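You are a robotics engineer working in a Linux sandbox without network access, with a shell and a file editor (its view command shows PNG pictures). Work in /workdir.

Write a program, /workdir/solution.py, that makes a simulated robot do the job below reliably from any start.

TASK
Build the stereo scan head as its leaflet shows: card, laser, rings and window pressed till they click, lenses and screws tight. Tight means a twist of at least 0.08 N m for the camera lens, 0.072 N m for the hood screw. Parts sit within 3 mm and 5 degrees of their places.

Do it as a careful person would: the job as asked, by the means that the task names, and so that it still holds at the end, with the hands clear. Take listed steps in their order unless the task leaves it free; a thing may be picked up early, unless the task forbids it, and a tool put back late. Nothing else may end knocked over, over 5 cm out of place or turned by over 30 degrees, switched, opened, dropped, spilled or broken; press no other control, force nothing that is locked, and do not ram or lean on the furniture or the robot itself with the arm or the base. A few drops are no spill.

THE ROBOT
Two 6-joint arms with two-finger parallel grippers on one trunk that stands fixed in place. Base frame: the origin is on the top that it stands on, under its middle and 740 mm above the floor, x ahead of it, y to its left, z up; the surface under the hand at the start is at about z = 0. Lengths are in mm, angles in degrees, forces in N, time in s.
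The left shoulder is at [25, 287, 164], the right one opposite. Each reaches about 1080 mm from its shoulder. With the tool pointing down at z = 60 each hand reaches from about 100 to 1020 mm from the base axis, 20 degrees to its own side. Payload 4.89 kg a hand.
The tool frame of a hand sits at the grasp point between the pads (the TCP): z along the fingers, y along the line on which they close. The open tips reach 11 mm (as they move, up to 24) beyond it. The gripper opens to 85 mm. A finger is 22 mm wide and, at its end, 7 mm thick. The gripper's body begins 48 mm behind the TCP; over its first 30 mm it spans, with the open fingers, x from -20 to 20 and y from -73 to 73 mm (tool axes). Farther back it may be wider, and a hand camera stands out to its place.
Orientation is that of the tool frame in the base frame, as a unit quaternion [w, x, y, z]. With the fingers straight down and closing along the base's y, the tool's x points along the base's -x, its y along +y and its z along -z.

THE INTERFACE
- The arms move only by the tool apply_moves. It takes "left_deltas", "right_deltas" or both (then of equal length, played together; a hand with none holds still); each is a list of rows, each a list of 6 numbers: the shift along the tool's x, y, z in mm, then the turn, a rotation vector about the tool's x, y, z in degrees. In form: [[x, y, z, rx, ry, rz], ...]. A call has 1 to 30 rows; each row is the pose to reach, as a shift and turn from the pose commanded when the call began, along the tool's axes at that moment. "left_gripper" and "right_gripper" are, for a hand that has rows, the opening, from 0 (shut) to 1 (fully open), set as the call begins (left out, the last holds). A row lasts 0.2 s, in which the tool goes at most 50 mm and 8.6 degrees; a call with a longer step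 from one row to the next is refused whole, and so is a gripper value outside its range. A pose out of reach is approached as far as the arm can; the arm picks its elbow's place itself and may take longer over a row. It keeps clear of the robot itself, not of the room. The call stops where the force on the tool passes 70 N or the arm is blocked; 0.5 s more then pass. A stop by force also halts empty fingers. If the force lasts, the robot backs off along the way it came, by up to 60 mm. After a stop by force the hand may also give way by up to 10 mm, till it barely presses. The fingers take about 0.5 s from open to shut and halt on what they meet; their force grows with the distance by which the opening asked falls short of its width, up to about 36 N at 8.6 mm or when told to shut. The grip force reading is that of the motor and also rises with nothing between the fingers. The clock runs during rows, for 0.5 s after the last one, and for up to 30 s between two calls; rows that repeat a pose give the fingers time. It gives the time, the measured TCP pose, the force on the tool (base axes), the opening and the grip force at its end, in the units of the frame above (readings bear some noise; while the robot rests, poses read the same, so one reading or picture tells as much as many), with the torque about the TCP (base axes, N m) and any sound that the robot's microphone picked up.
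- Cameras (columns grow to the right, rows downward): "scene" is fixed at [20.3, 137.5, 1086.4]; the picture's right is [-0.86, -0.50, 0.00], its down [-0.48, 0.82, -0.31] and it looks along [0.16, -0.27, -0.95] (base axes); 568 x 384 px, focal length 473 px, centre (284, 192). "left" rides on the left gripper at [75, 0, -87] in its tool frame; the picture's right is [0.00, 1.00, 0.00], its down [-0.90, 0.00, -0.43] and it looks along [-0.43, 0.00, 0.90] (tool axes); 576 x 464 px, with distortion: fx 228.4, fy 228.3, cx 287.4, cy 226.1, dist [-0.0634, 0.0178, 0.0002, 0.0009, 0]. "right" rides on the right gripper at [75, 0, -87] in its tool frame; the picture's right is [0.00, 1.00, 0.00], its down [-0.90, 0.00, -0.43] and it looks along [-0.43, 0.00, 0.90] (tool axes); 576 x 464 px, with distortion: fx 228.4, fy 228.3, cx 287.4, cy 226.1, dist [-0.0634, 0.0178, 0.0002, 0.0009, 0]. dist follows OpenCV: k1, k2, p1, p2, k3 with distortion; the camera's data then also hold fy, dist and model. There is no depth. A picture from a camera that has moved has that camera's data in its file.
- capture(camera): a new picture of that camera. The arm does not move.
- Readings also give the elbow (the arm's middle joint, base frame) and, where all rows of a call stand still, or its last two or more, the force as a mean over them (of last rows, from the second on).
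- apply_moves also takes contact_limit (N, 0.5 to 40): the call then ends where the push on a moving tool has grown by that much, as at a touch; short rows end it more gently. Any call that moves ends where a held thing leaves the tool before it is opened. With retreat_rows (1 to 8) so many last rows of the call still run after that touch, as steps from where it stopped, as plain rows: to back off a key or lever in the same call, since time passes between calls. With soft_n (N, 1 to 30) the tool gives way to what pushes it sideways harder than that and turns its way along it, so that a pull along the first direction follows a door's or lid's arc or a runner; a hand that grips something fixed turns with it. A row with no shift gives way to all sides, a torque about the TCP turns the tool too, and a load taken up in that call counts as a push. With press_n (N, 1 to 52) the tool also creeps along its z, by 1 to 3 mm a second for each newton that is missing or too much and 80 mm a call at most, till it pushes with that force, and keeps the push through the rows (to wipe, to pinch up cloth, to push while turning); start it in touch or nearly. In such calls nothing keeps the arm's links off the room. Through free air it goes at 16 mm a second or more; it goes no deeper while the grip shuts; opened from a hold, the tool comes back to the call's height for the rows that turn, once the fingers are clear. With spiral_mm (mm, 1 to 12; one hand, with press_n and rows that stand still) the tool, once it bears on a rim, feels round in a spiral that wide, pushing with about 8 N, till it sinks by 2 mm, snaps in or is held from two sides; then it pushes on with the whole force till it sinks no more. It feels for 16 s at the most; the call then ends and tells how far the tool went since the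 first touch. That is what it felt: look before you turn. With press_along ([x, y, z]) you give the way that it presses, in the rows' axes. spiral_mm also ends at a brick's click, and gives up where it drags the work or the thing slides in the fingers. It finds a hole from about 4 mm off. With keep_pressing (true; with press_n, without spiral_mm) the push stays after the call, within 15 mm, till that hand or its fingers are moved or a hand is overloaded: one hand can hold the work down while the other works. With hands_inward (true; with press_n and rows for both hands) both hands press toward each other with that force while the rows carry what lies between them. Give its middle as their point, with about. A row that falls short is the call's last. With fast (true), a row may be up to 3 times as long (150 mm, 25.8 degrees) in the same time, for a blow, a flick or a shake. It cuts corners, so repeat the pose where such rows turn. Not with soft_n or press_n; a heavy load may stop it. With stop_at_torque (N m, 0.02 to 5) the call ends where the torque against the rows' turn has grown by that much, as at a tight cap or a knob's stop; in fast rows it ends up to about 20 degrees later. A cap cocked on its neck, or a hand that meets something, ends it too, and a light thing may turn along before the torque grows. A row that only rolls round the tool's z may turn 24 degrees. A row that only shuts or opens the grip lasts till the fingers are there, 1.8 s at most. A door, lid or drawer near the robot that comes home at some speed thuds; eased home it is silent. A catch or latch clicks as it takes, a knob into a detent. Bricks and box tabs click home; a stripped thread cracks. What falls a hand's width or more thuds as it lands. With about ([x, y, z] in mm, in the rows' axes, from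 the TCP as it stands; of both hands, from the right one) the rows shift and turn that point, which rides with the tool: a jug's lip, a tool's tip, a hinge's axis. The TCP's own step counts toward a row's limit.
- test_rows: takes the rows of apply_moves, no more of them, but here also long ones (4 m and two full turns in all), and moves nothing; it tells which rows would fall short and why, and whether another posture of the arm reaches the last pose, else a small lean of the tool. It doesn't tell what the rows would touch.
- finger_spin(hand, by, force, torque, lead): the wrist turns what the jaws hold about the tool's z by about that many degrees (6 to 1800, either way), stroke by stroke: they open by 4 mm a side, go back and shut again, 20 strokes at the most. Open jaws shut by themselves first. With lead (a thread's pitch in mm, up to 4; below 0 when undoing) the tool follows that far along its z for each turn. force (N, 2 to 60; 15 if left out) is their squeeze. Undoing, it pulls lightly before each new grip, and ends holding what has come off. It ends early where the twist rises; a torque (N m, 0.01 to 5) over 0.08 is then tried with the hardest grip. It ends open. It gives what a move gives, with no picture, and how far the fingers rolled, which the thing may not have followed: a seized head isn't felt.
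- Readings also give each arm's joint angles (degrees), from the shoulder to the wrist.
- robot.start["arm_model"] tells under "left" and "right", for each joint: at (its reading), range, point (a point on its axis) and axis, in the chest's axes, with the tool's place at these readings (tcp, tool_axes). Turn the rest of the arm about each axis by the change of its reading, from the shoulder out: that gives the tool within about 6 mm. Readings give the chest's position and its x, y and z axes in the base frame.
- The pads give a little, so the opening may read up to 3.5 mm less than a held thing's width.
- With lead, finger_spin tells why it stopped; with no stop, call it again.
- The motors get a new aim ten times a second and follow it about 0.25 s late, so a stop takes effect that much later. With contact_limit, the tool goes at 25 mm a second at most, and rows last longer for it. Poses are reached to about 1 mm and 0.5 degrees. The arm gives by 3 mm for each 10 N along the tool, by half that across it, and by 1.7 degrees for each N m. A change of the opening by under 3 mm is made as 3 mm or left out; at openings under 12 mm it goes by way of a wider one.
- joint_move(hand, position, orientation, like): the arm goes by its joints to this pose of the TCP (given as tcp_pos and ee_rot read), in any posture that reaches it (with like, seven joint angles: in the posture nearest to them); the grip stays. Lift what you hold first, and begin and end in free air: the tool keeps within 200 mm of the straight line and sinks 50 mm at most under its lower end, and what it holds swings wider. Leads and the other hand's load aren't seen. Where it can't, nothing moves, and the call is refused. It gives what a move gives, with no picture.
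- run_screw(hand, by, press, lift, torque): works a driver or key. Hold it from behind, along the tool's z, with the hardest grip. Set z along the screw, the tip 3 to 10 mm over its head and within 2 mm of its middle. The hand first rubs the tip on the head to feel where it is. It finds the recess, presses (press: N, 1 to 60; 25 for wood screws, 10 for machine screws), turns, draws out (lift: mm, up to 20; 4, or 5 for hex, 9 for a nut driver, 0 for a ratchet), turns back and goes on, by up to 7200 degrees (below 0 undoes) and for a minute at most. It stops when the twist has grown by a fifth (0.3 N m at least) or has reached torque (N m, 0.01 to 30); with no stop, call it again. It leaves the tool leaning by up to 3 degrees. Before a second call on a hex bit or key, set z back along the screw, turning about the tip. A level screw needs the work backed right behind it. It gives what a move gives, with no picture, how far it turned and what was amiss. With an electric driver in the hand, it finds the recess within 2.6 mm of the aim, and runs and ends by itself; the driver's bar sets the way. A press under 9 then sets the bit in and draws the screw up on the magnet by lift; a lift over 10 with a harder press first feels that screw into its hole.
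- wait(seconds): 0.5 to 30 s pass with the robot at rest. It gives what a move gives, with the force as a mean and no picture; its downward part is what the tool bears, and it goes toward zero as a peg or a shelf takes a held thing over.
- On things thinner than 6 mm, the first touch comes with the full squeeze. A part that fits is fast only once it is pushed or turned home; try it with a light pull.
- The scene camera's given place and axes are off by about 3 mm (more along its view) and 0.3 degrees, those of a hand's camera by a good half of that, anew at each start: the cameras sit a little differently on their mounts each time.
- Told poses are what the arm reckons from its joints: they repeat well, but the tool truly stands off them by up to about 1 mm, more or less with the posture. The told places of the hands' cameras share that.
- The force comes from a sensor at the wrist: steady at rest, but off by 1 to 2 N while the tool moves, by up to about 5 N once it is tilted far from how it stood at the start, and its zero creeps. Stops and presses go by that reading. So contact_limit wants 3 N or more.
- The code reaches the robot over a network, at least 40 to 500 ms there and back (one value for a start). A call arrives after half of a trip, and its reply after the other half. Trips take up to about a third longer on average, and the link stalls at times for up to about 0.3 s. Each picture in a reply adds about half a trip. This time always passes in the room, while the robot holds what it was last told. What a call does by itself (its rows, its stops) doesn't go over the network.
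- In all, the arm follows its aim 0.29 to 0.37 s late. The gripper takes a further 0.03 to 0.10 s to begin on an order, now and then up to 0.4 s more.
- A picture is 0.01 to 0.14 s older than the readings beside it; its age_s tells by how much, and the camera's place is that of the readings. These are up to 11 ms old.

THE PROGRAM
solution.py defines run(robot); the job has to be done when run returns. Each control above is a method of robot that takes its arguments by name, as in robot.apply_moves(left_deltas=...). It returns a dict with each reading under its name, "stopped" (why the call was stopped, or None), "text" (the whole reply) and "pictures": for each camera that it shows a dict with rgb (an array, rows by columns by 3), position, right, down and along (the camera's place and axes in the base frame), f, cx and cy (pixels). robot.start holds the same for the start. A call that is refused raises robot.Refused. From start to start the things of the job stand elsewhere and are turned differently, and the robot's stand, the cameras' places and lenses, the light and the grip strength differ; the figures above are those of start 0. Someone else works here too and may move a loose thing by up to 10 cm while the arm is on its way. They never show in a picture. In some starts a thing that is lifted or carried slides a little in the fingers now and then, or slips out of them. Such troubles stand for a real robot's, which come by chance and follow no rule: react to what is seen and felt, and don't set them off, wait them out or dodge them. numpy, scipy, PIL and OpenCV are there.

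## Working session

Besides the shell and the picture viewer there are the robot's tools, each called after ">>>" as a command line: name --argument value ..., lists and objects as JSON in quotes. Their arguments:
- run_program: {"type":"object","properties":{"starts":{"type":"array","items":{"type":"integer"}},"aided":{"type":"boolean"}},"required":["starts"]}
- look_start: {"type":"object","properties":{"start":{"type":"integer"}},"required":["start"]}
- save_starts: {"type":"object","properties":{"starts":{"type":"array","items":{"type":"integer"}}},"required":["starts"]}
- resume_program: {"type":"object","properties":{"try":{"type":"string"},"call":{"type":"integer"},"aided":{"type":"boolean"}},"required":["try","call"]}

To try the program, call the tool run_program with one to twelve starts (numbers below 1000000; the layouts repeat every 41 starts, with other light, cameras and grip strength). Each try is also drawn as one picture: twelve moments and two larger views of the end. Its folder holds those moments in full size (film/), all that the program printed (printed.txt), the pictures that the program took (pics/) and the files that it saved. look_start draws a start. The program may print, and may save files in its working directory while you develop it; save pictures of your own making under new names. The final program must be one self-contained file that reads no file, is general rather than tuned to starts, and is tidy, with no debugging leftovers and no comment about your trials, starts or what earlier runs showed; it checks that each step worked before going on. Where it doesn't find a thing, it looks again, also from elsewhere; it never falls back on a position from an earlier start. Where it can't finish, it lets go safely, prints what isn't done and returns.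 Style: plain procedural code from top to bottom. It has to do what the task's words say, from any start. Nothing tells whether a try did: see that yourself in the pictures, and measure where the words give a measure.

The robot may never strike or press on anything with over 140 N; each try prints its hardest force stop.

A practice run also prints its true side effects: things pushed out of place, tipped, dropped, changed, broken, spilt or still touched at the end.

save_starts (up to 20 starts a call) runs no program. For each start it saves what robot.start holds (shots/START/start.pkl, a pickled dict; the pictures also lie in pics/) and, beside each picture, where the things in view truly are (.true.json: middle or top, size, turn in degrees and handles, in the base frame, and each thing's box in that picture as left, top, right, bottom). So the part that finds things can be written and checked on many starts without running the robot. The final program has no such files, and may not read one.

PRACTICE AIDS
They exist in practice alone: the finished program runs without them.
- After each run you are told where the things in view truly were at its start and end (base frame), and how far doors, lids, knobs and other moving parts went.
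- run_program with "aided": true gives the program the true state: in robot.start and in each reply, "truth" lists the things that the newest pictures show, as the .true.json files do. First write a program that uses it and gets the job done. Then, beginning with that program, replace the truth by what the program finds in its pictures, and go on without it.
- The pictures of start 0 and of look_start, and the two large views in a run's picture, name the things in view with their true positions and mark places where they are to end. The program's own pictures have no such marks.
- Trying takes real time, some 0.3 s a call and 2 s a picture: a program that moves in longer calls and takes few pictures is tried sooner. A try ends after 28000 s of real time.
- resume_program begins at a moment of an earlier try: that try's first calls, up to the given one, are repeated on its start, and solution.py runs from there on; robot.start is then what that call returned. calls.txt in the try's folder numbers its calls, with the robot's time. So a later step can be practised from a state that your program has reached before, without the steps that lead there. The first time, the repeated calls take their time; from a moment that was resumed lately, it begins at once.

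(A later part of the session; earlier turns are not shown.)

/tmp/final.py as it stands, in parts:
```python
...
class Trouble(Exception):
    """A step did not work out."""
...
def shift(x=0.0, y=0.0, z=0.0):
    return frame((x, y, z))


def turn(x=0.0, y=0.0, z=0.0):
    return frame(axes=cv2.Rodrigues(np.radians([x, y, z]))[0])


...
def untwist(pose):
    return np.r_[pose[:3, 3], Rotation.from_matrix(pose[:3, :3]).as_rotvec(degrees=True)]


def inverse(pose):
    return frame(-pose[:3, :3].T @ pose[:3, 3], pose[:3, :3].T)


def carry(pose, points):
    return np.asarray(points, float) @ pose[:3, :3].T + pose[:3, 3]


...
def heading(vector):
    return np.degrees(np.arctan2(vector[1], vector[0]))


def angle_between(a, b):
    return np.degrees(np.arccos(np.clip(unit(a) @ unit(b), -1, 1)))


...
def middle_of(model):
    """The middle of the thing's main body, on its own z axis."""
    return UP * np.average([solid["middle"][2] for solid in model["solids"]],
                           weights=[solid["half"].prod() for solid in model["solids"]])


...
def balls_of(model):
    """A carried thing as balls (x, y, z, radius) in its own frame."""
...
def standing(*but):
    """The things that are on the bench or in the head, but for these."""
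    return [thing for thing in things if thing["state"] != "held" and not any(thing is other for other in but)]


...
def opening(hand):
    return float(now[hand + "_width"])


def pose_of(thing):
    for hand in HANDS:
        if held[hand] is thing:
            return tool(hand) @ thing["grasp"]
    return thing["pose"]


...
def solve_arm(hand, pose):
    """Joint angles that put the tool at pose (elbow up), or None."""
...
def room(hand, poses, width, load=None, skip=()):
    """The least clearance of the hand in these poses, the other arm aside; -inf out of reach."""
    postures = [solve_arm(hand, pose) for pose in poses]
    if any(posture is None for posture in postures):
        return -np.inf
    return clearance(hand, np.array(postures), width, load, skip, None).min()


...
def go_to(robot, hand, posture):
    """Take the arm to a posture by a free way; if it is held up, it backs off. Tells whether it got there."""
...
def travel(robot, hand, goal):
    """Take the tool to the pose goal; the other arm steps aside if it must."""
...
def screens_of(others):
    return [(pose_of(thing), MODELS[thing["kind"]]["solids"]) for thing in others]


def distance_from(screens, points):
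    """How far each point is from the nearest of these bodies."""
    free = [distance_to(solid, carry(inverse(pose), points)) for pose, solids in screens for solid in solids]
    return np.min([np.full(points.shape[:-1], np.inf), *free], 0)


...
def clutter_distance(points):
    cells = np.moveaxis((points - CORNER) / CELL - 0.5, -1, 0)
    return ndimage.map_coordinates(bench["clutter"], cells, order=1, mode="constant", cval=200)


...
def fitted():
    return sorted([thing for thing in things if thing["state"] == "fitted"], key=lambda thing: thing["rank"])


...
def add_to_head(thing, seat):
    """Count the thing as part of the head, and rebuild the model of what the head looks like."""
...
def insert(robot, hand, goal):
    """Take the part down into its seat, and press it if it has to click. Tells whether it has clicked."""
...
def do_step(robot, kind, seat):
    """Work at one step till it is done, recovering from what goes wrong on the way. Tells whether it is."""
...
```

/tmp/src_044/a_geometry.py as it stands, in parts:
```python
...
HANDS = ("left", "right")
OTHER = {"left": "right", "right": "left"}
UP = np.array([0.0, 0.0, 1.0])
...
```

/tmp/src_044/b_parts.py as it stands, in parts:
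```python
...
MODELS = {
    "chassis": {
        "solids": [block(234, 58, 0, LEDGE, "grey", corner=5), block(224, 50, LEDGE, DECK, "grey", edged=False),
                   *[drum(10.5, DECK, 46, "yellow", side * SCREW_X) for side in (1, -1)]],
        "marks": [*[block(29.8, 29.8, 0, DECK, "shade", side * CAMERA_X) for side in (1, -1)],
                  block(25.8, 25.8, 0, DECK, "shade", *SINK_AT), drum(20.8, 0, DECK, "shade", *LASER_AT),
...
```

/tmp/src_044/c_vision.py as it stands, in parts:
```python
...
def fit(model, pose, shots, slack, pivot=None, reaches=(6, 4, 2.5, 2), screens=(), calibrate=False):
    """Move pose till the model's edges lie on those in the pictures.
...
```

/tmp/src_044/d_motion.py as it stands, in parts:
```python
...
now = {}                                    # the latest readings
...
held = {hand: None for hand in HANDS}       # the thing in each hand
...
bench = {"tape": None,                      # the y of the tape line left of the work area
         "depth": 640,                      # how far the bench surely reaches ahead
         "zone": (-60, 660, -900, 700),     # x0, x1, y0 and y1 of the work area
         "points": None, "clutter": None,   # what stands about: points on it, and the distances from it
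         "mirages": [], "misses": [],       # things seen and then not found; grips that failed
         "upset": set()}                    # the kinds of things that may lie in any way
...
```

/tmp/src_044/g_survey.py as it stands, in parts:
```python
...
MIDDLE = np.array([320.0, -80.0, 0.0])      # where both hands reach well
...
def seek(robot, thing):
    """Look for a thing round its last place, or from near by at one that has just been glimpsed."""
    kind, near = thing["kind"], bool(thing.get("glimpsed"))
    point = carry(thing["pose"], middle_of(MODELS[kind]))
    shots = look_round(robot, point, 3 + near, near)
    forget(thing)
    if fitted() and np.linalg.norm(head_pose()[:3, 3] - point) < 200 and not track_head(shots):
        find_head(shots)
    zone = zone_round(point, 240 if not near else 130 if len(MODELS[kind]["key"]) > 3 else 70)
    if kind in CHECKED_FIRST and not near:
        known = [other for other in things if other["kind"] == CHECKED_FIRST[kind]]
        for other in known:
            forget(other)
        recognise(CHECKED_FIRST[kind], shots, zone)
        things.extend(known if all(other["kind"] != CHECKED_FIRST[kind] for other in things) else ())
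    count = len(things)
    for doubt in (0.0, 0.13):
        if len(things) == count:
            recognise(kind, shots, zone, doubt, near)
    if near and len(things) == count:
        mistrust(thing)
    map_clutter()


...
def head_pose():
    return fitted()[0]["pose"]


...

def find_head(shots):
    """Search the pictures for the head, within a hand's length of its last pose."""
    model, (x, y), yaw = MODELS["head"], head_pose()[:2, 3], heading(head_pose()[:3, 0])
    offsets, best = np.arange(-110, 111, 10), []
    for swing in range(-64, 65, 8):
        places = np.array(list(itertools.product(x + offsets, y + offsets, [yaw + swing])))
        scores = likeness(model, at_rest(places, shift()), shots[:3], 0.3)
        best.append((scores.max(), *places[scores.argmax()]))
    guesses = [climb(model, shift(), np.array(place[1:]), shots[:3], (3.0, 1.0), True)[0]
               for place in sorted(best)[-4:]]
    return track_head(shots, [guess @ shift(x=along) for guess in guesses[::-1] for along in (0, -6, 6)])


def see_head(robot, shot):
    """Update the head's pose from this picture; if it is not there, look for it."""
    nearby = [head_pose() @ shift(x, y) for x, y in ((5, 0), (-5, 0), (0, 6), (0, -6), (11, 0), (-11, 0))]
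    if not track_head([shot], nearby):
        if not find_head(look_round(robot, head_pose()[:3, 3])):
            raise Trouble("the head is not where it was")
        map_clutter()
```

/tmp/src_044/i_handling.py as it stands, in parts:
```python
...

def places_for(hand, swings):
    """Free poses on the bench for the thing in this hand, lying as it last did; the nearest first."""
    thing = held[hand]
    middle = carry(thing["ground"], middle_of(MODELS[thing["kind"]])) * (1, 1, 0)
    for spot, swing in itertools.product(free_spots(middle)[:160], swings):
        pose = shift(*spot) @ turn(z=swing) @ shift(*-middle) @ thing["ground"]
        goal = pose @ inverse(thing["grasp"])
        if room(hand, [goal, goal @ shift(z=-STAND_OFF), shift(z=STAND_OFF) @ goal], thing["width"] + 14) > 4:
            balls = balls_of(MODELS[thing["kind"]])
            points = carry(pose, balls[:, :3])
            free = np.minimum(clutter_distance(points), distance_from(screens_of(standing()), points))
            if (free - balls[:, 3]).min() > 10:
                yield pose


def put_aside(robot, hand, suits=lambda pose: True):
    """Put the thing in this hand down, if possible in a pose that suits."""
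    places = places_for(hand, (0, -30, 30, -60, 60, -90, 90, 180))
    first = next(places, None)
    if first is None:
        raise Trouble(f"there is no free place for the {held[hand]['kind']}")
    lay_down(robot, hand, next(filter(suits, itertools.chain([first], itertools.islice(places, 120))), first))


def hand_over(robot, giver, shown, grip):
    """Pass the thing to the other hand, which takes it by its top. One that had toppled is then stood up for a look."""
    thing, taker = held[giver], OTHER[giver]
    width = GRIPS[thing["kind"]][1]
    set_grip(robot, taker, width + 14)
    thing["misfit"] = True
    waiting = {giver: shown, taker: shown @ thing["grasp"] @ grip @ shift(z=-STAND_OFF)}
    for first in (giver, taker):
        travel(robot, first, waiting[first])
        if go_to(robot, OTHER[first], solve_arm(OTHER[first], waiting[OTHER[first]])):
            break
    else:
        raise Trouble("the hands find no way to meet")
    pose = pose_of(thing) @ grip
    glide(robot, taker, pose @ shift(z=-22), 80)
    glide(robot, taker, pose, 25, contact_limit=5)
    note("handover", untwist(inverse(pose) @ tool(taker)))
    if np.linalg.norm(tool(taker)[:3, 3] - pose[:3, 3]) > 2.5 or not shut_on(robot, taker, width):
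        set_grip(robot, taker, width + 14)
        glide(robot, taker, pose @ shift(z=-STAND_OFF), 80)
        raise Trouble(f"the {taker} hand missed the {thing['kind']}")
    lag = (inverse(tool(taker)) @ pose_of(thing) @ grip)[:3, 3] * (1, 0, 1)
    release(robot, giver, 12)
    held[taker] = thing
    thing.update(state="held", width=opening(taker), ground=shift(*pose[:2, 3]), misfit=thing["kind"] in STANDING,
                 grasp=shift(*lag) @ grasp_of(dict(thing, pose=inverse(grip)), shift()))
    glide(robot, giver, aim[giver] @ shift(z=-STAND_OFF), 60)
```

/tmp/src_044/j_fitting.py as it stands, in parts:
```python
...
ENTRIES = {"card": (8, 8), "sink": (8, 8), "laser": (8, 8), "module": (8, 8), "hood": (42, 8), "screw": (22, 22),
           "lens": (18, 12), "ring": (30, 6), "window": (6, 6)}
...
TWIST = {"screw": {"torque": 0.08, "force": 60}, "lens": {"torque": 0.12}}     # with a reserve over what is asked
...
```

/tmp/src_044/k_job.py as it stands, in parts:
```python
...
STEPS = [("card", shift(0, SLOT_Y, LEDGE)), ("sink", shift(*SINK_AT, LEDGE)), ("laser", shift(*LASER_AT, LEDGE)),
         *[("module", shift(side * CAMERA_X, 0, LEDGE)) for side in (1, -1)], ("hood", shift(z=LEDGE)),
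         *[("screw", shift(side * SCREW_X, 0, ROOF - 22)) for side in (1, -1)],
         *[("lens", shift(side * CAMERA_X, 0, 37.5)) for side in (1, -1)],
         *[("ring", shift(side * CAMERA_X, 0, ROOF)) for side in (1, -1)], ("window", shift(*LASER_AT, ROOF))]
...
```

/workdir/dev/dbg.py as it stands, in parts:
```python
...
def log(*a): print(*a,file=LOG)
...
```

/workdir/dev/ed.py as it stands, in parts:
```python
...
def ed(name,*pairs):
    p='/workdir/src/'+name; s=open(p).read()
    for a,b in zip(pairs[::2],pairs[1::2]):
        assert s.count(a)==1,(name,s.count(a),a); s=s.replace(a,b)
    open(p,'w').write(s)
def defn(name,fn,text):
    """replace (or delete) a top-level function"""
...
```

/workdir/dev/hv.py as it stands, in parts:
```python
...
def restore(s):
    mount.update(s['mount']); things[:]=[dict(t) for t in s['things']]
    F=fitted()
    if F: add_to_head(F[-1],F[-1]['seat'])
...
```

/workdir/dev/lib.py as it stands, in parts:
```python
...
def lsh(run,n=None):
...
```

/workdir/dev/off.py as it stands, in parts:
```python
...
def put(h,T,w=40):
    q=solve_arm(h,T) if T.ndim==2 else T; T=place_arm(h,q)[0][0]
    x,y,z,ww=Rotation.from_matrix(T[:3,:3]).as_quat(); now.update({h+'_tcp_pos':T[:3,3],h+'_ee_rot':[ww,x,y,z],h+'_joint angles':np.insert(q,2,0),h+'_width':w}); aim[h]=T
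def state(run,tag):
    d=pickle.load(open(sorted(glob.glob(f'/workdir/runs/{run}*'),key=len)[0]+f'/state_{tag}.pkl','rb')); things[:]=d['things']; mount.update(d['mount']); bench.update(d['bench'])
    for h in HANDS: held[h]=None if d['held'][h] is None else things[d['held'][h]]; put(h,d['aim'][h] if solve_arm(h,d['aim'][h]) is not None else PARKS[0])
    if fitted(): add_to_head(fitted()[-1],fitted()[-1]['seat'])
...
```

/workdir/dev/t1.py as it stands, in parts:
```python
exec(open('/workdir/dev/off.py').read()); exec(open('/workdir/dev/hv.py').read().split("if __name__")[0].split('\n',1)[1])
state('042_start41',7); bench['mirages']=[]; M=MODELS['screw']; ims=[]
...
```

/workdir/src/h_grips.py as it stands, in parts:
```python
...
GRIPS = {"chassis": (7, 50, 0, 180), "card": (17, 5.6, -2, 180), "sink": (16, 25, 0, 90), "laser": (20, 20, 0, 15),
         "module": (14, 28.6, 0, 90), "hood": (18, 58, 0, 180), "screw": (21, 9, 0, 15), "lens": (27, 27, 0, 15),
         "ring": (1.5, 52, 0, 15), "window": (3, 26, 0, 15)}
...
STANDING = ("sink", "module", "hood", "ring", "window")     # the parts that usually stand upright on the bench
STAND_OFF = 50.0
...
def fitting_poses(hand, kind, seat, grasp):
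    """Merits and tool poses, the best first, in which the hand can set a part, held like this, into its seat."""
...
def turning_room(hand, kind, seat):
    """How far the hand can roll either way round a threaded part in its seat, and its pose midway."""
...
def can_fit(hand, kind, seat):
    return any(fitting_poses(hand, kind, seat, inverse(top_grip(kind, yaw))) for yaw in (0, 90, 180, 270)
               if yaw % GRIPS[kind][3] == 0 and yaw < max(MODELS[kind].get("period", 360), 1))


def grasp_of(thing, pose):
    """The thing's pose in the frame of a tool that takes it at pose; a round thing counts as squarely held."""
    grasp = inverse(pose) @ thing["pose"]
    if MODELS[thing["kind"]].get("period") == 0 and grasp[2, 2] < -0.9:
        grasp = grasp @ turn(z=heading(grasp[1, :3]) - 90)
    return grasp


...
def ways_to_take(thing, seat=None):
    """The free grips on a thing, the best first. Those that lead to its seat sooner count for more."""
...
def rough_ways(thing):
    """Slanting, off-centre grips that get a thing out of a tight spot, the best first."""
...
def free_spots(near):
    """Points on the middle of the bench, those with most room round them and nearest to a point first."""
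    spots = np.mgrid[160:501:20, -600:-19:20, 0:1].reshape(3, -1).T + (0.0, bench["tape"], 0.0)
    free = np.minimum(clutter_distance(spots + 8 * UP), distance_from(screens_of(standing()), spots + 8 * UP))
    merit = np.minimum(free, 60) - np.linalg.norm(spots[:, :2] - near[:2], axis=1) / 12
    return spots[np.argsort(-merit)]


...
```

View /workdir/runs/045_start25/film.png

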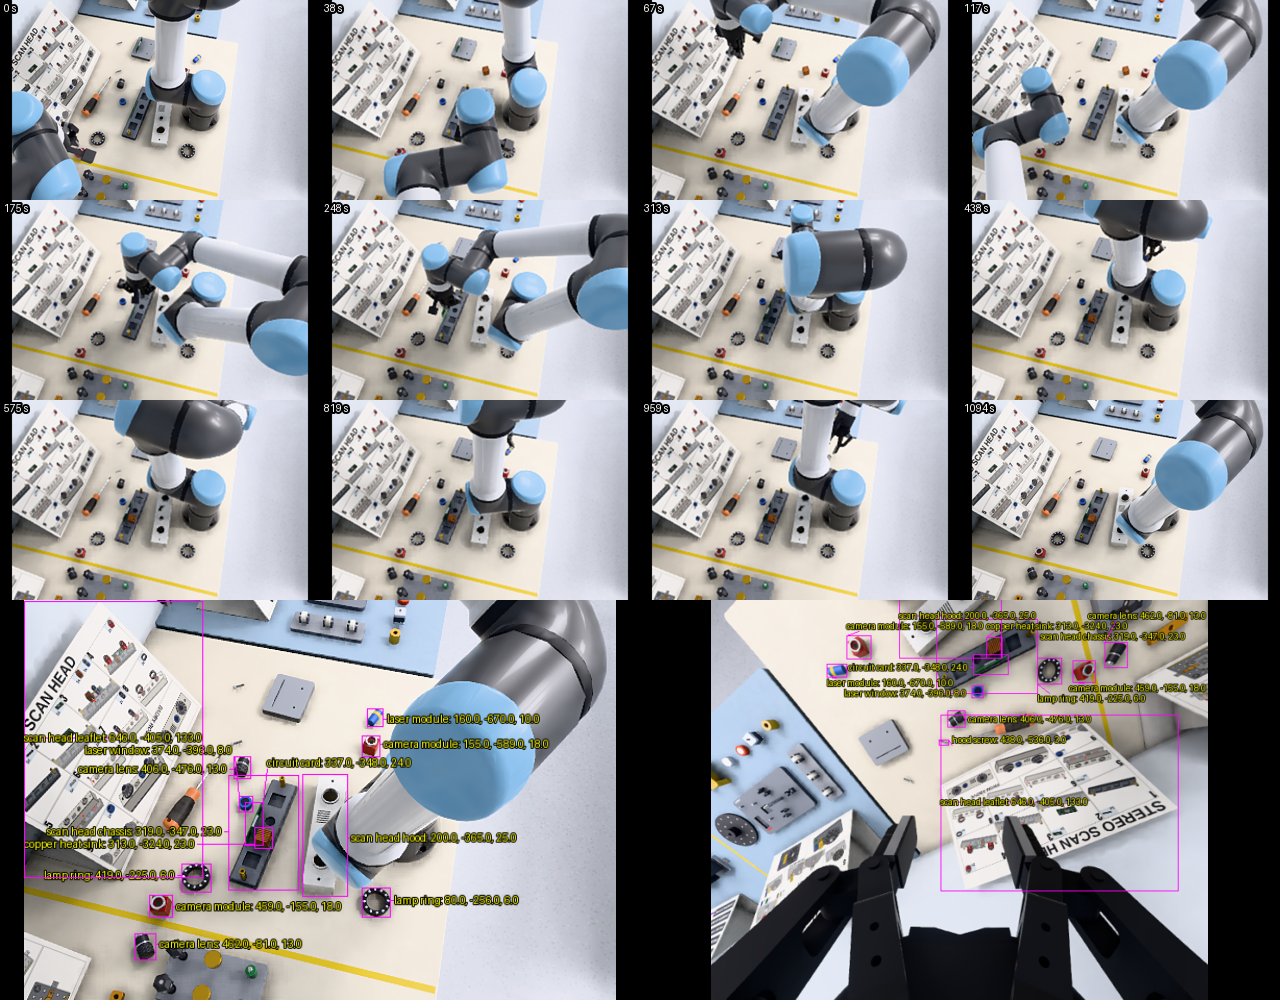

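```bash
cd /workdir; python3 - <<'E'
import sys; sys.path.insert(0,'dev')
from ed import *
defn('i_handling.py','places_for','''
def places_for(hand, near=None):
    """Free poses on the bench for the thing in this hand, lying as it last did; those near a point, or it, first."""
    thing = held[hand]
    middle = carry(thing["ground"], middle_of(MODELS[thing["kind"]])) * (1, 1, 0)
    spots = free_spots(middle if near is None else near)[:160]
    for spot, swing in itertools.product(spots, (0, -30, 30, -60, 60, -90, 90, 180)):
        pose = shift(*spot) @ turn(z=swing) @ shift(*-middle) @ thing["ground"]
        goal = pose @ inverse(thing["grasp"])
        if room(hand, [goal, goal @ shift(z=-STAND_OFF), shift(z=STAND_OFF) @ goal], thing["width"] + 14) > 4:
            balls = balls_of(MODELS[thing["kind"]])
            points = carry(pose, balls[:, :3])
            free = np.minimum(clutter_distance(points), distance_from(screens_of(standing()), points))
            if (free - balls[:, 3]).min() > 10:
                yield pose
''')
defn('i_handling.py','put_aside','''
def put_aside(robot, hand, suits=lambda pose: True):
    """Put the thing in this hand down, if possible in a pose that suits: close by, or else where both hands reach."""
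    close, central = (itertools.islice(places_for(hand, near), 80) for near in (None, MIDDLE))
    places = itertools.chain(filter(suits, itertools.chain(close, central)), places_for(hand, MIDDLE), places_for(hand))
    pose = next(places, None)
    if pose is None:
        raise Trouble(f"there is no free place for the {held[hand]['kind']}")
    lay_down(robot, hand, pose)
''')
E
cat > dev/dry.py <<'E'
"""dry run of the remaining steps from a saved state: python3 dev/dry.py RUN TAG"""
exec(open('/workdir/dev/off.py').read())
import time
state(sys.argv[1],sys.argv[2])
def say(*a): print('   ',*[np.round(x,1) if isinstance(x,(float,np.floating,np.ndarray)) else x for x in a],flush=True)
def set_grip(robot,hand,w): now[hand+'_width']=w
def follow(robot,hand,dense): put(hand,dense[-1],opening(hand))
def fetch(robot,thing,seat=None):
    ways=ways_to_take(thing,seat) or rough_ways(thing)
    if not ways: raise Trouble('no room')
    way=ways[0]; hand=way['hand']; say('take',thing['kind'],thing['pose'][:2,3],hand,way['merit'],way.get('direct','rough'),way['width'],angle_between(way['pose'][:3,2],-UP))
    set_grip(0,hand,way['opening'])
    try: travel(robot,hand,way['pose']@shift(z=-STAND_OFF))
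    except Trouble:
        bench["misses"].append((hand, grasp_of(thing, way["pose"]))); raise
    thing.update(pose=way.get('swung',thing['pose']),misfit='swung' in way)
    thing.update(grasp=grasp_of(thing,way['pose']),ground=thing['pose'],state='held',width=way['width']); held[hand]=thing; set_grip(0,hand,way['width']); thing.pop('holder',None)
def lay_down(robot,hand,pose):
    thing=held[hand]; travel(robot,hand,shift(z=55)@pose@inverse(thing['grasp'])); say('lay',pose[:2,3],heading(pose[:3,2]),heading(pose[:3,0])); thing.update(pose=pose,misfit=False,state='loose'); held[hand]=None
def hand_over(robot,giver,shown,grip):
    thing,taker=held[giver],OTHER[giver]; thing['misfit']=True; width=GRIPS[thing['kind']][1]; set_grip(0,taker,width+14)
    waiting = {giver: shown, taker: shown @ thing["grasp"] @ grip @ shift(z=-STAND_OFF)}
    for first in (giver, taker):
        travel(robot, first, waiting[first])
        if go_to(robot, OTHER[first], solve_arm(OTHER[first], waiting[OTHER[first]])): break
    else: raise Trouble("the hands find no way to meet")
    pose=pose_of(thing)@grip; say('hand over at',pose[:3,3]); held[giver]=None; held[taker]=thing; put(giver,shown@shift(z=-50),30)
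    thing.update(width=width,ground=shift(*pose[:2,3]),misfit=thing['kind'] in STANDING,grasp=grasp_of(dict(thing,pose=inverse(grip)),shift()))
def fit_part(robot,hand,seat):
    thing=held[hand]; kind=thing['kind']; goal=fitting_poses(hand,kind,seat,thing['grasp'])[0][1]
    travel(robot,hand,shift(z=ENTRIES[kind][0]+30)@goal); held[hand]=None; say('fit',hand)
    if kind in TWIST: say('turning',[turning_room(h,kind,seat)[0] for h in HANDS])
    add_to_head(thing,seat)
def take_stock(robot): say('stock')
class R:
    Refused=KeyError
for t in things: print(t['kind'],t['state'],t['pose'][:3,3].round(),t['pose'][:3,2].round(2))
for kind,seat in STEPS[len(fitted())-1:]:
    t=time.time(); print('==',kind,[can_fit(h,kind,seat) for h in HANDS],flush=True)
    if not do_step(R,kind,seat): print('FAILED'); break
    say('cpu',time.time()-t)
E
timeout 560 python3 dev/dry.py 045_start25 2
```

```text
chassis fitted [ 319. -346.    0.] [0. 0. 1.]
hood loose [ 200. -364.    0.] [0. 0. 1.]
holder loose [ 360. -679.    0.] [0. 0. 1.]
driver loose [ 461. -500.    4.] [0.2  0.98 0.07]
card fitted [ 338. -348.    6.] [0. 0. 1.]
module loose [ 458. -154.    0.] [0. 0. 1.]
module loose [ 155. -588.    0.] [0. 0. 1.]
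laser loose [ 128. -660.   10.] [-0.46 -0.89  0.  ]
window loose [ 374. -396.    0.] [0. 0. 1.]
ring loose [  79. -256.    0.] [0. 0. 1.]
ring loose [ 419. -224.    0.] [0. 0. 1.]
lens loose [475. -96.  12.] [-0.66  0.75  0.05]
lens loose [ 407. -497.   12.] [-0.06  1.    0.05]
sink fitted [ 313. -324.    6.] [0. 0. 1.]
screw loose [ 428. -544.    2.] [0.77 0.63 0.11]
screw loose [ 471. -696.    2.] [0.76 0.64 0.11]
== laser [False, True]
    take laser [ 128.1 -660.3] right 10.2 False 20 20.0
    lay [ 329.1 -150.4] -117.2 -117.2
    take laser [ 329.1 -150.4] left 33.0 False 20 0.0
    hand over at [ 335.7 -195.2  131.4]
    fit right
    cpu 14.0
== module [False, True]
    take module [ 458.2 -154.4] right 58.4 True 28.6 0.0
    fit right
    cpu 0.5
== module [True, True]
    take module [ 154.7 -588.1] right 9.3 False 28.6 20.0
    fit right
    cpu 0.4
== hood [False, True]
    take hood [ 199.6 -364.5] left 8.7 False 58 20.0
    lay [ 220. -268.] 0.0 66.0
    take hood [ 220. -268.] right 50.0 True 58 0.0
    fit right
    cpu 9.3
== screw [False, True]
    take screw [ 471.3 -695.8] right 17.2 False 4 0.0
    lay [ 308.  -178.2] 40.4 40.4
    take screw [ 308.  -178.2] left 32.9 False 4 0.0
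    hand over at [ 336.1 -195.9  132.2]
    fit right
    turning [0, np.float64(35.0)]
    cpu 9.8
== screw [True, True]
    take screw [ 428. -544.] right 32.3 False 4 0.0
    hand over at [ 303.9 -140.1  132.2]
    fit left
    turning [np.float64(30.0), np.float64(35.0)]
    cpu 1.1
== lens [False, True]
    take lens [475.1 -96.1] left 29.8 False 24.8 0.0
    hand over at [ 338.  -199.2  136. ]
    fit right
    turning [np.float64(-5.0), np.float64(90.0)]
    cpu 1.5
== lens [True, True]
    take lens [ 406.8 -497. ] right 30.8 False 24.8 0.0
    hand over at [ 302.  -136.8  136. ]
    fit left
    turning [np.float64(90.0), np.float64(90.0)]
    cpu 1.2
== ring [False, True]
    take ring [ 418.6 -223.9] right 55.8 True 52 0.0
    fit right
    cpu 1.7
== ring [True, True]
    take ring [  79.4 -255.7] left 58.1 True 52 0.0
    fit left
    cpu 1.1
== window [False, True]
    take window [ 374.3 -395.8] right 49.8 True 26 0.0
    fit right
    cpu 1.4
```

```bash
cd /workdir; for r in 21 32; do echo "### $r"; dev/sm 045_start$r '^$' 200 | grep -B16 -A14 "not where it was" | cut -c1-150; done; echo; dev/sm 045_start32 '^$' 200 | sed -n '/===== 12/,/===== 13/p' | cut -c1-150
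```

```text
### 21
 > way lens left 33.29 False 40.8 0.0
 > close lens [0.9 0.49 0.36 0.36 0.3 0.27] 0.92 [ 0. -0.23 0. -0.01 0. 0. ]
 > short -0.21 [ 0.21 -0.21 0.21 0.13 -0.19 -0.07]
 > rose 0.0
 > handover [ 0.61 -0.23 -0.33 0.2 0.35 -0.07]
 > head 0.89 7 386 [-1.52 0.54 0. 0. 0. -0.21]
 > touch 0.97
 > probe [0. 0.] [-0.04 -0.73] 0.97
 > fitted lens 0.0
 > head 0.88 7 434 [ 0.2 -0.01 0. 0. 0. -0. ]
 > spin the twist at the wrist rose to the torque asked for [-0.35 -1.18 -0.33 -0.12 -0.2 31.2 ]
 > spin the twist at the wrist rose to the torque asked for [ -0.21 -0.33 -0.53 -0.28 -0.23 -10.99]
 > top -0.72
 > tightened lens True -0.72
 > head 0.15 7 378 [-1.7 5.8 0. 0. 0. -0.23]
 > head 0.31 13 1437 [ 48.76 5.46 0. 0. 0. -13.64]
 > TROUBLE the head is not where it was
===== 10 lens 592
 > way lens left 31.18 False 40.8 0.0
 > close lens [0.89 0.37 0.89 0.34 0.33 0.29] 0.92 [-0.01 -0.01 -0.15 -0.35 0. 0.02]
 > short -0.51 [-0.49 0.22 0.51 -0.18 -0.19 -0.14]
 > rose 0.0
 > handover [ 0.28 0.18 0.32 0.09 0.02 -0.22]
 > head 0.16 7 355 [-1.59 6.3 0. 0. 0. -0.2 ]
 > head 0.85 13 1463 [ 2.89 16.27 0. 0. 0. -13.58]
 > head 0.97 1 368 [-1.26 0.75 0. 0. 0. -0.19]
 > touch 1.7
 > probe [0. 0.] [-0.05 0.32] 1.7
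 > fitted lens 0.0
 > head 0.8 7 524 [-0.21 0.03 0. 0. 0. -0.11]
 > spin the twist at the wrist rose to the torque asked for [ -0.41 0.59 -0.03 0.3 0.43 -90.17]
### 32
 > way lens left 29.63 False 40.8 0.0
 > close lens [0.85 0.43 0.41 0.31 0.31 0.22 0.22 0.17 0.11 0.07] 0.86 [ 0.02 0.72 0.31 1.16 0. -0.06]
 > short -0.41 [ 0.2 -0.26 0.41 0.07 -0.09 -0.06]
 > rose 0.1
 > handover [-0.35 0.05 -0.21 0.43 0.2 -0.07]
 > head 0.99 1 389 [-0.64 -0.97 0. 0. 0. -0.22]
 > touch 3.1
 > probe [0. 0.] [0.5 0.89] 3.1
 > fitted lens 0.0
 > head 0.85 7 591 [-0.23 0.48 0. 0. 0. 0.08]
 > spin the twist at the wrist rose to the torque asked for [ -0.19 -0.59 0.47 -0.36 0.19 -89.66]
 > spin the twist at the wrist rose to the torque asked for [ -0.38 -0.52 0.27 0.15 0.21 -11.83]
 > top -0.22
 > tightened lens True -0.22
 > head 0.26 7 545 [-0.77 2.78 0. 0. 0. -2.4 ]
 > head 0.23 13 1500 [-0.93 0.7 0. 0. 0. -0.95]
 > TROUBLE the head is not where it was
===== 10 lens 613
 > way lens left 11.97 False 40.8 20.0
 > close lens [0.87 0.46 0.87 0.33 0.33 0.32 0.29 0.21 0.16] 0.88 [ 0.02 0.64 0.47 0.53 0. -0.03]
 > short -0.12 [-0.62 -0.52 -0.1 0.01 -0.08 -0.14]
 > rose 0.0
 > handover [-0.13 -0.14 -0.12 -0.01 -0.12 -0.21]
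 > head 0.26 7 361 [-0.91 1.88 0. 0. 0. -1.29]
 > head 0.84 13 1288 [ 2.3 12.64 0. 0. 0. -10.5 ]
 > head 0.97 1 375 [-0.38 -1.09 0. 0. 0. -0.22]
 > touch 2.36
 > probe [0. 0.] [ 0.43 -0.26] 2.36
 > fitted lens 0.0
 > head 0.84 7 474 [ 0.17 0.14 0. 0. 0. -0.12]
 > spin the twist at the wrist rose to the torque asked for [ 0.31 -0.36 0.57 -0.14 -0.18 31.34]

===== 12 ring 707
 > way ring right 8.02 rough 62.46 22.27
 > close ring [0.21 0.4 ] 0.65 [6.34 3.61 0. 0. 0. 0. ]
 > head 0.74 1 1383 [-0.01 0.05 0. 0. 0. -0.06]
 > head 0.8 13 3069 [0.23 1.14 0. 0. 0. 0.33]
 > head 0.77 13 1927 [ 0.16 0.18 0. 0. 0. -0.05]
 > head 0.62 1 1433 [-0.57 -1.57 0. 0. 0. -0.19]
 > way ring right 48.15 True 60 0.0
 > close ring [0.7 0.46] 0.77 [-0.05 0.2 0. 0. 0. 0. ]
 > short 0.1 [ 0.05 -0.09 -0.1 -0.17 0.27 0.11]
 > rose 0.0
 > head 0.97 1 363 [ 0.03 0.37 0. 0. 0. -0.12]
 > touch 3.1
 > probe [0. 0.] [ 0.61 -0.18] 0.7
 > pressed 24 True -0.4
 > fitted ring 0.0
 > head 0.89 7 551 [-0.26 -0.1 0. 0. 0. 0.06]
===== 13 window 873
```

```bash
cd /workdir; for r in 35 37; do echo "### $r"; dev/sm 045_start$r '^$' 200 | grep -B8 -A10 "slid off" | cut -c1-150; done; echo "### 30"; dev/sm 045_start30 '^$' 200 | grep -B6 -A8 "missed" | cut -c1-150; for d in runs/045_*; do r=$(basename $d); echo -n "$r: "; dev/sm $r '^$' 200 | grep "=====.*\(card\|laser\|ring\|window\)\|pressed" | sed 's/===== [0-9]* //; s/ > pressed//' | awk '{ if ($1 ~ /^(card|laser|ring|window)/) printf "| %s ", $1; else printf "%s ", $0}'; echo; done
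```

```text
### 35
 > touch 20.92
 > probe [0. 0.] [-0.34 -0.34] 20.92
 > touch 3.42
 > probe [0.6 0. ] [1.23 0.43] 3.42
 > fitted screw 0.0
 > head 0.98 1 398 [-0.35 0.2 0. 0. 0. -0.02]
 > top 4.08
 > top -0.45
 > TROUBLE the fingers have slid off the screw
 > head 0.99 1 397 [-0.13 0.06 0. 0. 0. -0.19]
 > top -0.72
 > top -0.45
 > spin the twist at the wrist rose to the torque asked for [ -0.15 0.01 -0.1 0.09 0.08 -29. ]
 > top -0.72
 > tightened screw True -0.26
 > head 1.01 1 394 [-0.29 0.13 0. 0. 0. -0.08]
===== 9 lens 562
 > way lens right 32.8 False 40.8 0.0
 > close lens [0.82 0.35 0.82 0.34 0.31 0.23] 0.76 [-0.02 -0.95 -0.46 0.12 0. -0.01]
### 37
 > touch 18.77
 > probe [0.4 0.4] [0.22 0.1 ] 18.77
 > touch 5.67
 > probe [0.4 0.2] [ 0.49 -0.25] 5.67
 > fitted screw 0.0
 > head 0.67 7 154 [ 0.82 0.4 0. 0. 0. -0.06]
 > top 3.88
 > top -0.35
 > TROUBLE the fingers have slid off the screw
 > head 0.7 7 170 [-0.36 0.42 0. 0. 0. -0.43]
 > top -0.92
 > top -0.75
 > spin the twist at the wrist rose to the torque asked for [ 0.28 -0.16 0.1 -0.05 -0.16 -34.98]
 > top -0.72
 > tightened screw True 0.04
 > head 0.8 7 123 [-0.58 -0.15 0. 0. 0. 0.14]
===== 8 screw 442
 > way screw right 22.72 False 12 0.0
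 > close screw [0.82 0.68 0.72 0.67 0.59 0.58 0.5 0.44 0.39 0.34 0.21 0.18] 0.93 [ 0.04 0.76 0.4 0.95 0. -0.1 ]
### 30
 > tightened screw True -0.16
 > head 1.04 1 367 [0.46 1.27 0. 0. 0. 0.22]
===== 8 screw 410
 > way screw right 5.02 rough 13.77 33.25
 > close screw [0.67 0.45 0.68 0.35 0.3 0.3 ] 0.63 [ 0.08 -0.26 0.72 0.31 0. -0.03]
 > short -0.02 [-0.04 0.36 0.05 0.09 -0.05 -0.03]
 > TROUBLE the right hand missed the screw
 > way screw left -2.37 rough 21.2 27.3
 > close screw [0.65 0.23 0.7 0.39 0.24 0.22] 0.64 [ 0.4 -3.25 3.64 4.97 0. -0.54]
 > short -0.19 [-0.25 0.09 0.37 0.21 -0.13 0.24]
 > rose 0.0
 > way screw left 33.67 False 20 0.0
 > close screw [0.76 0.33 0.72 0.43 0.34 0.29] 0.73 [-0.29 0.16 -2.66 -0.9 0. 0.1 ]
 > short -0.18 [-0.03 -0.02 0.18 -0. 0. -0.17]
 > rose 0.0
--
===== 10 lens 638
 > way lens left -7.13 False 57.0 40.0
 > close lens [0.72 0.33 0.72 0.32 0.3 0.29 0.2 0.16 0.1 ] 0.65 [-0.07 0.46 -1.29 -0.09 0. 0. ]
 > short -0.25 [ 0.76 0.08 0.97 -0.06 0.14 0.09]
 > rose -0.1
 > handover [-0.54 -0.07 -0.26 -0.05 -0.1 -0.02]
 > TROUBLE the right hand missed the lens
 > way lens left 27.78 False 40.8 0.0
 > close lens [0.89 0.36 0.89 0.39 0.27 0.27] 0.9 [-0.08 -3. -1.62 -0.04 0. 0. ]
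 > short -0.41 [ 0.38 -0.39 0.41 -0.26 0.22 0.12]
 > rose 0.0
 > handover [-0.07 0.5 0.33 -0.18 0.22 0.2 ]
 > head 1.04 1 363 [0.87 1.04 0. 0. 0. 0. ]
 > touch 1.64
 > probe [0. 0.] [-0.13 -0.56] 1.64
045_start21: | card  24 True -0.2 | laser  24 True -1.33 | ring  24 True -1.5 | ring  24 True -0.8 | window  24 True -2.9 
045_start25: | card  24 True -0.1 | laser 
045_start28: | card  24 True -0.3 | laser  24 True 1.18 | ring  24 True 0.0 | ring  24 True -0.1 | window  24 True -2.0 
045_start29: | card  24 True -0.5 | laser  24 True -0.36 | ring  24 True 0.0 | ring  24 True -0.3 | window  24 True -3.6 
045_start30: | card  24 True -0.1 | laser  24 True -0.78 | ring  24 True -1.5 | ring  24 True -1.1 | window  24 True -3.7 
045_start31: | card  24 True 0.0 | laser  24 True -2.31 | ring  24 False -0.7  top 22 True -0.08 | ring  24 True -2.0 | window  24 True -3.3 
045_start32: | card  24 True 0.2 | laser  24 True 0.39 | ring  24 True -0.5 | ring  24 True -0.4 | window  24 True -3.5 
045_start33: | card  24 True 0.1 | laser  24 True 0.09 | ring  24 True -1.5 | ring  24 True -0.7 | window  24 True -3.4 
045_start34: | card  24 True -0.3 | laser  24 True 0.66 | ring  24 True -0.8 | ring  24 True -0.4 | window  24 True -1.9 
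045_start35: | card  24 True -0.2 | laser  24 True 0.03 | ring  24 True -0.4 | ring  24 True -2.1 | window  24 True -3.0 
045_start36: | card  24 True -0.4 | laser  24 True 0.44 | ring  24 True -0.2 | ring  24 True -0.9 | window  24 True -1.9 
045_start37: | card  24 True 2.8 | laser  24 True -0.18 | ring  24 True -0.2 | ring  24 True -0.2 | window  24 True -0.2 
```

```bash
cd /workdir; cat dev/hv.py; cat dev/dbg.py | head -80; ls runs/045_start21/sh | head -3; grep -n "look_round\|snap\|> head 0.31\|> head 0.15" runs/045_start21/log.txt | grep -B5 -A1 "head 0.31"; grep -n "look_round\|snap\|> head 0.23 13" runs/045_start32/log.txt | grep -B5 -A1 "head 0.23"
```

```text
exec(open('/workdir/dev/lib.py').read())
def restore(s):
    mount.update(s['mount']); things[:]=[dict(t) for t in s['things']]
    F=fitted()
    if F: add_to_head(F[-1],F[-1]['seat'])
def true_head(s):
    t=[u for u in s['truth'] if u['name'] in('scan head chassis',)]
    return t and (t[0]['centre'][:2],t[0]['yaw'])
if __name__=='__main__' and sys.argv[0].endswith('hv.py'):
    ims=[]
    for s in lsh(sys.argv[1]):
        if s['by']=='line_up' and (len(sys.argv)<3 or str(s['n']) in sys.argv[2].split(',')):
            restore(s); pose,share,count=fit(MODELS['head'],head_pose(),[s],(3,3,0,0,0,2),reaches=(7,4,2.5,2),screens=s['load'])
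            print(s['n'],round(share,2),count,pose[:2,3],round(heading(pose[:3,0]),1),true_head(s))
            ims.append(overlay(s,[(MODELS['head'],pose)],s=2,half=(150,170),screens=s['load']))
    grid(ims[:6],3)
"""development wrapper: logging robot, truth helpers"""
exec(open('/workdir/dev/lib.py').read())
NAMES={'scan head chassis':'chassis','copper heat sink':'sink','camera module':'module','scan head hood':'hood','circuit card':'card','laser module':'laser','camera lens':'lens','lamp ring':'ring','laser window':'window','cross screwdriver':'driver','hood screw':'screw','card and screw holder':'holder'}
STD=('clock','left_tcp','right_tcp','left_ee','right_ee','left_ft','right_ft','left_wrist','right_wrist','left_width','right_width','left_finger','right_finger','left_joint','right_joint','left_elbow','right_elbow','chest','left joints allow','right joints allow')
LOG=open('log.txt','a',buffering=1)
def log(*a): print(*a,file=LOG)
SHOTS=[]; TRUTH={}
class Spy:
    def __init__(s,r): s.r=r; s.start=r.start; s.Refused=r.Refused; s.n=0
    def __getattr__(s,name):
        f=getattr(s.r,name)
        def call(**k):
            s.n+=1; r=f(**k)
            if 'truth' in r: TRUTH['last']=r['truth']
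            if name in('capture','test_rows'): return r
            hs=[h for h in HANDS if h+'_deltas' in k or k.get('hand')==h] or HANDS
            extra=' | '.join(l for l in r['text'].split('\n') if not l.startswith(STD) and not l.startswith('truth'))
            opts={a:(len(b) if a.endswith('deltas') else b) for a,b in k.items()}
            log(f"#{s.n} {r['clock']} {name} {opts}",*[f"{h[0]}:{r[h+'_tcp_pos']} F{r[h+'_ft_force']} w{r[h+'_width']}" for h in hs],extra,'STOP:'+str(r['stopped']) if r['stopped'] else '')
            return r
        return call
_snap=snap
def snap(robot,hand):
    s=_snap(robot,hand); s['n']=robot.n; s['tools']={h:tool(h) for h in HANDS}; s['openings']={h:opening(h) for h in HANDS}
    s['by']=sys._getframe(1).f_code.co_name; s['truth']=TRUTH.get('last'); s['mount']={h:mount[h].copy() for h in HANDS}
    os.makedirs('sh',exist_ok=True); pickle.dump(s,open(f"sh/{robot.n:04d}.pkl",'wb'))
    log(f"#{robot.n} snap {hand} by {s['by']}")
    return s
def fmt(T): return f"{T[:3,3]} z{T[:3,2].round(3).tolist()} yaw {heading(T[:3,0]):.1f}"
def truth_of(start):
    seen={}
    for c in ['scene','left','right']:
        for t in json.load(open(f'/workdir/shots/{start}/pics/000_{c}.true.json'))['things']: seen[(t['name'],tuple(t['centre']))]=t
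    return list(seen.values())
def wedge(x,y,yaw):
    T=shift(x,y,0)@turn(z=yaw+90)
    return (T@shift(-96.5,0,0)@turn(y=27),[block(20,420,0,297,x=10)])
def save_state(robot,tag):
    pickle.dump(dict(n=robot.n,things=things,held={h:next((i for i,t in enumerate(things) if t is held[h]),None) for h in HANDS},mount=mount,aim=aim,bench=bench),open(f'state_{tag}.pkl','wb')); log('STATE',tag,'call',robot.n)
def load_state(robot,path):
    d=pickle.load(open(path,'rb')); things[:]=d['things']; mount.update(d['mount']); aim.update(d['aim']); bench.update(d['bench']); robot.n=d['n']
    for h in HANDS: held[h]=None if d['held'][h] is None else things[d['held'][h]]
    if fitted(): add_to_head(fitted()[-1],fitted()[-1]['seat'])
def note(*a): log('  >',*[np.round(x,2) if isinstance(x,(float,np.floating,np.ndarray)) else x for x in a])
def truth_list():
    t=TRUTH.get('last') or []
    return t['things'] if isinstance(t,dict) else t
def audit():
    """compare beliefs with the newest truth"""
    out=[]
    for t in things:
        c=carry(pose_of(t),(0,0,max(s['middle'][2]+s['half'][2] for s in MODELS[t['kind']]['solids'])/2))
        m=[u for u in truth_list() if NAMES.get(u['name'])==t['kind']]
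        if m:
            u=min(m,key=lambda u:np.linalg.norm(c-u['centre'])); d=np.array(u['centre'])-c
            if t['state']=='held': log('  TRUE held',t['kind'],'off in tool axes',np.round(tool(next(h for h in HANDS if held[h] is t))[:3,:3].T@d,1),'tilt',u['tilt'],'believed',round(angle_between(pose_of(t)[:3,2],UP),1))
_snap2=snap
def snap(robot,hand):
    s=_snap(robot,hand); s['n']=robot.n; s['tools']={h:tool(h) for h in HANDS}; s['openings']={h:opening(h) for h in HANDS}
    s['by']=sys._getframe(1).f_code.co_name; s['truth']=TRUTH.get('last'); s['mount']={h:mount[h].copy() for h in HANDS}
    s['things']=[dict(t,pose=pose_of(t)) for t in things]
    os.makedirs('sh',exist_ok=True); pickle.dump(s,open(f"sh/{robot.n:04d}.pkl",'wb'))
    log(f"#{robot.n} snap {hand} by {s['by']}")
    if held[hand] and 'last' in TRUTH: audit()
    return s
0005.pkl
0007.pkl
0009.pkl
748:#585 snap right by tighten
749:  > head 0.15 7 378 [-1.7   5.8   0.    0.    0.   -0.23]
752:#588 snap right by look_round
754:#590 snap right by look_round
756:#592 snap right by look_round
757:  > head 0.31 13 1437 [ 48.76   5.46   0.     0.     0.   -13.64]
764:#595 snap left by approach
754:#580 snap right by line_up
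785:#606 snap right by tighten
789:#609 snap right by look_round
791:#611 snap right by look_round
793:#613 snap right by look_round
794:  > head 0.23 13 1500 [-0.93  0.7   0.    0.    0.   -0.95]
801:#616 snap left by approach
```

```bash
cd /workdir; python3 - <<'E'
import sys; sys.path.insert(0,'dev')
from ed import *
defn('g_survey.py','track_head','''
def match_head(shots, guesses):
    """Fit the head's edges from each guess in turn. Returns the best share of edges found, and that pose."""
    results = []
    for guess in guesses:
        pose, share, count = fit(MODELS["head"], guess, shots, (3, 3, 0, 0, 0, 2), reaches=(7, 4, 2.5, 2))
        results.append((share * (count > 60) + 0.06 * (not results), pose))
        if results[-1][0] > 0.9:
            break
    return max(results, key=lambda result: result[0])


def track_head(shots, guesses=()):
    """Follow the head by its edges, from its last pose or the guesses. Tells whether it was there."""
    share, pose = match_head(shots, [head_pose(), *guesses])
    note("head", share, untwist(inverse(head_pose()) @ pose))
    if share > 0.6:
        for part in fitted():
            part["pose"] = pose @ part["seat"]
    return share > 0.6
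''')
ed('g_survey.py','''    return track_head(shots, [guess @ shift(x=along) for guess in guesses[::-1] for along in (0, -6, 6)])
''','''    guesses = [guess @ shift(x=along) for guess in guesses[::-1] for along in (0, -6, 6)] + swung_heads()
    if track_head(shots, guesses):
        return True
    _, pose = match_head(shots, guesses)       # its long sides may match at any place along them
    return track_head(shots, [pose @ shift(x=along) for along in range(-108, 109, 6)])
''','''def find_head(shots):''','''def swung_heads():
    """Poses that the head may have taken by turning along with a part that was screwed in."""
    pivots = [thing["pose"] for thing in things if thing["state"] == "started"] or [fitted()[-1]["pose"]]
    return [pivots[0] @ turn(z=-angle) @ inverse(pivots[0]) @ head_pose() for angle in range(3, 28, 3)]


def find_head(shots):''',
'''    if not track_head([shot], nearby):
''','''    if not track_head([shot], nearby) and not track_head([shot], swung_heads()):
''')
E
cat > /tmp/th.py <<'E'
exec(open('/workdir/dev/hv.py').read())
import time
def note(*a): print('  >',*[np.round(x,2) if isinstance(x,(float,np.floating,np.ndarray)) else x for x in a])
import re
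for run in sorted(glob.glob('/workdir/runs/045_*')):
    L=open(run+'/log.txt').read().split('\n')
    S={s['n']:s for s in lsh(os.path.basename(run))}
    for i,l in enumerate(L):
        m=re.match(r'#(\d+) snap \w+ by (tighten|line_up|fit_part)',l)
        if m and '> head' in L[i+1] and float(L[i+1].split()[2])<0.6:
            s=S[int(m[1])]; print(run[-7:],l,L[i+1]); 
            nxt=[k for k in L[i+2:i+14] if '> head' in k][:1]; print('   was',nxt)
            restore(s); t=time.time(); track_head([s],swung_heads()); 
            ns=[int(re.match(r'#(\d+)',k)[1]) for k in L[i+2:i+10] if 'by look_round' in k][:3]
            restore(s); find_head([S[n] for n in ns]); print('   t',round(time.time()-t,1))
E
python3 /tmp/th.py
```

```text
start21 #585 snap right by tighten   > head 0.15 7 378 [-1.7   5.8   0.    0.    0.   -0.23]
   was ['  > head 0.31 13 1437 [ 48.76   5.46   0.     0.     0.   -13.64]']
  > head 0.76 [  1.8   17.     0.     0.     0.   -13.87]
  > head 0.79 [  1.71  17.     0.     0.     0.   -13.76]
   t 3.4
start21 #611 snap right by line_up   > head 0.16 7 355 [-1.59  6.3   0.    0.    0.   -0.2 ]
   was ['  > head 0.85 13 1463 [  2.89  16.27   0.     0.     0.   -13.58]']
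  > head 0.87 [  1.84  16.89   0.     0.     0.   -13.81]
  > head 0.82 [  3.1   16.36   0.     0.     0.   -13.65]
   t 2.7
start21 #658 snap right by tighten   > head 0.26 7 474 [-1.35 -1.98  0.    0.    0.   -1.39]
   was ['  > head 0.8 13 1271 [ -1.63 -11.93   0.     0.     0.   -10.24]']
  > head 0.76 [ -1.57 -11.72   0.     0.     0.   -10.19]
  > head 0.8 [ -1.63 -11.93   0.     0.     0.   -10.25]
   t 4.0
start29 #651 snap right by tighten   > head 0.28 7 374 [-1.13  0.71  0.    0.    0.   -0.47]
   was ['  > head 0.97 2 1366 [ -1.51 -12.56   0.     0.     0.   -10.64]']
  > head 0.98 [ -1.33 -12.47   0.     0.     0.   -10.63]
  > head 0.97 [ -1.51 -12.56   0.     0.     0.   -10.64]
   t 1.7
start32 #606 snap right by tighten   > head 0.26 7 545 [-0.77  2.78  0.    0.    0.   -2.4 ]
   was ['  > head 0.23 13 1500 [-0.93  0.7   0.    0.    0.   -0.95]']
  > head 0.83 [  1.64  12.03   0.     0.     0.   -10.69]
  > head 0.86 [  1.75  11.77   0.     0.     0.   -10.75]
   t 3.8
start32 #634 snap right by line_up   > head 0.26 7 361 [-0.91  1.88  0.    0.    0.   -1.29]
   was ['  > head 0.84 13 1288 [  2.3   12.64   0.     0.     0.   -10.5 ]']
  > head 0.92 [  1.76  11.94   0.     0.     0.   -10.72]
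  > head 0.82 [  2.32  12.74   0.     0.     0.   -10.51]
   t 2.4
start33 #570 snap right by tighten   > head 0.25 7 492 [-1.52  0.92  0.    0.    0.   -1.1 ]
   was ['  > head 0.91 2 1511 [  0.76  11.27   0.     0.     0.   -10.02]']
  > head 0.84 [  0.87  11.11   0.     0.     0.   -10.06]
  > head 0.91 [  0.76  11.27   0.     0.     0.   -10.02]
   t 1.6
start34 #651 snap right by tighten   > head 0.35 7 494 [-1.34 -0.48  0.    0.    0.   -2.2 ]
   was ['  > head 0.95 4 1369 [ -1.93 -11.58   0.     0.     0.    -9.03]']
  > head 0.88 [ -1.78 -11.95   0.     0.     0.    -8.91]
  > head 0.95 [ -1.93 -11.58   0.     0.     0.    -9.03]
   t 2.1
start36 #314 snap right by line_up   > head 0.58 7 151 [-0.11  0.23  0.    0.    0.    0.02]
   was ['  > head 0.81 13 913 [ 0.34 -0.25  0.    0.    0.   -0.06]']
  > head 0.58 [-0.11  0.23  0.    0.    0.    0.02]
  > head 0.81 [ 0.34 -0.25  0.    0.    0.   -0.06]
   t 3.0
start36 #682 snap left by tighten   > head 0.23 7 414 [-1.75 -0.81  0.    0.    0.   -1.49]
   was ['  > head 0.84 13 1307 [ -2.06 -15.66   0.     0.     0.   -13.14]']
  > head 0.94 [ -2.47 -15.49   0.     0.     0.   -13.11]
  > head 0.84 [ -2.06 -15.69   0.     0.     0.   -13.18]
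   t 3.7
start37 #644 snap right by tighten   > head 0.26 7 545 [-0.54  9.47  0.    0.    0.   -1.63]
   was ['  > head 0.87 13 1464 [  1.09  13.06   0.     0.     0.   -10.92]']
  > head 0.83 [  1.46  13.09   0.     0.     0.   -10.75]
  > head 0.88 [  1.09  13.06   0.     0.     0.   -10.91]
   t 3.7
start37 #710 snap left by tighten   > head 0.22 7 416 [-1.52 -1.05  0.    0.    0.   -1.42]
   was ['  > head 0.87 13 1431 [ -2.36 -16.01   0.     0.     0.   -12.32]']
  > head 0.96 [ -2.17 -15.97   0.     0.     0.   -12.33]
  > head 0.87 [ -2.36 -16.01   0.     0.     0.   -12.32]
   t 3.9
```

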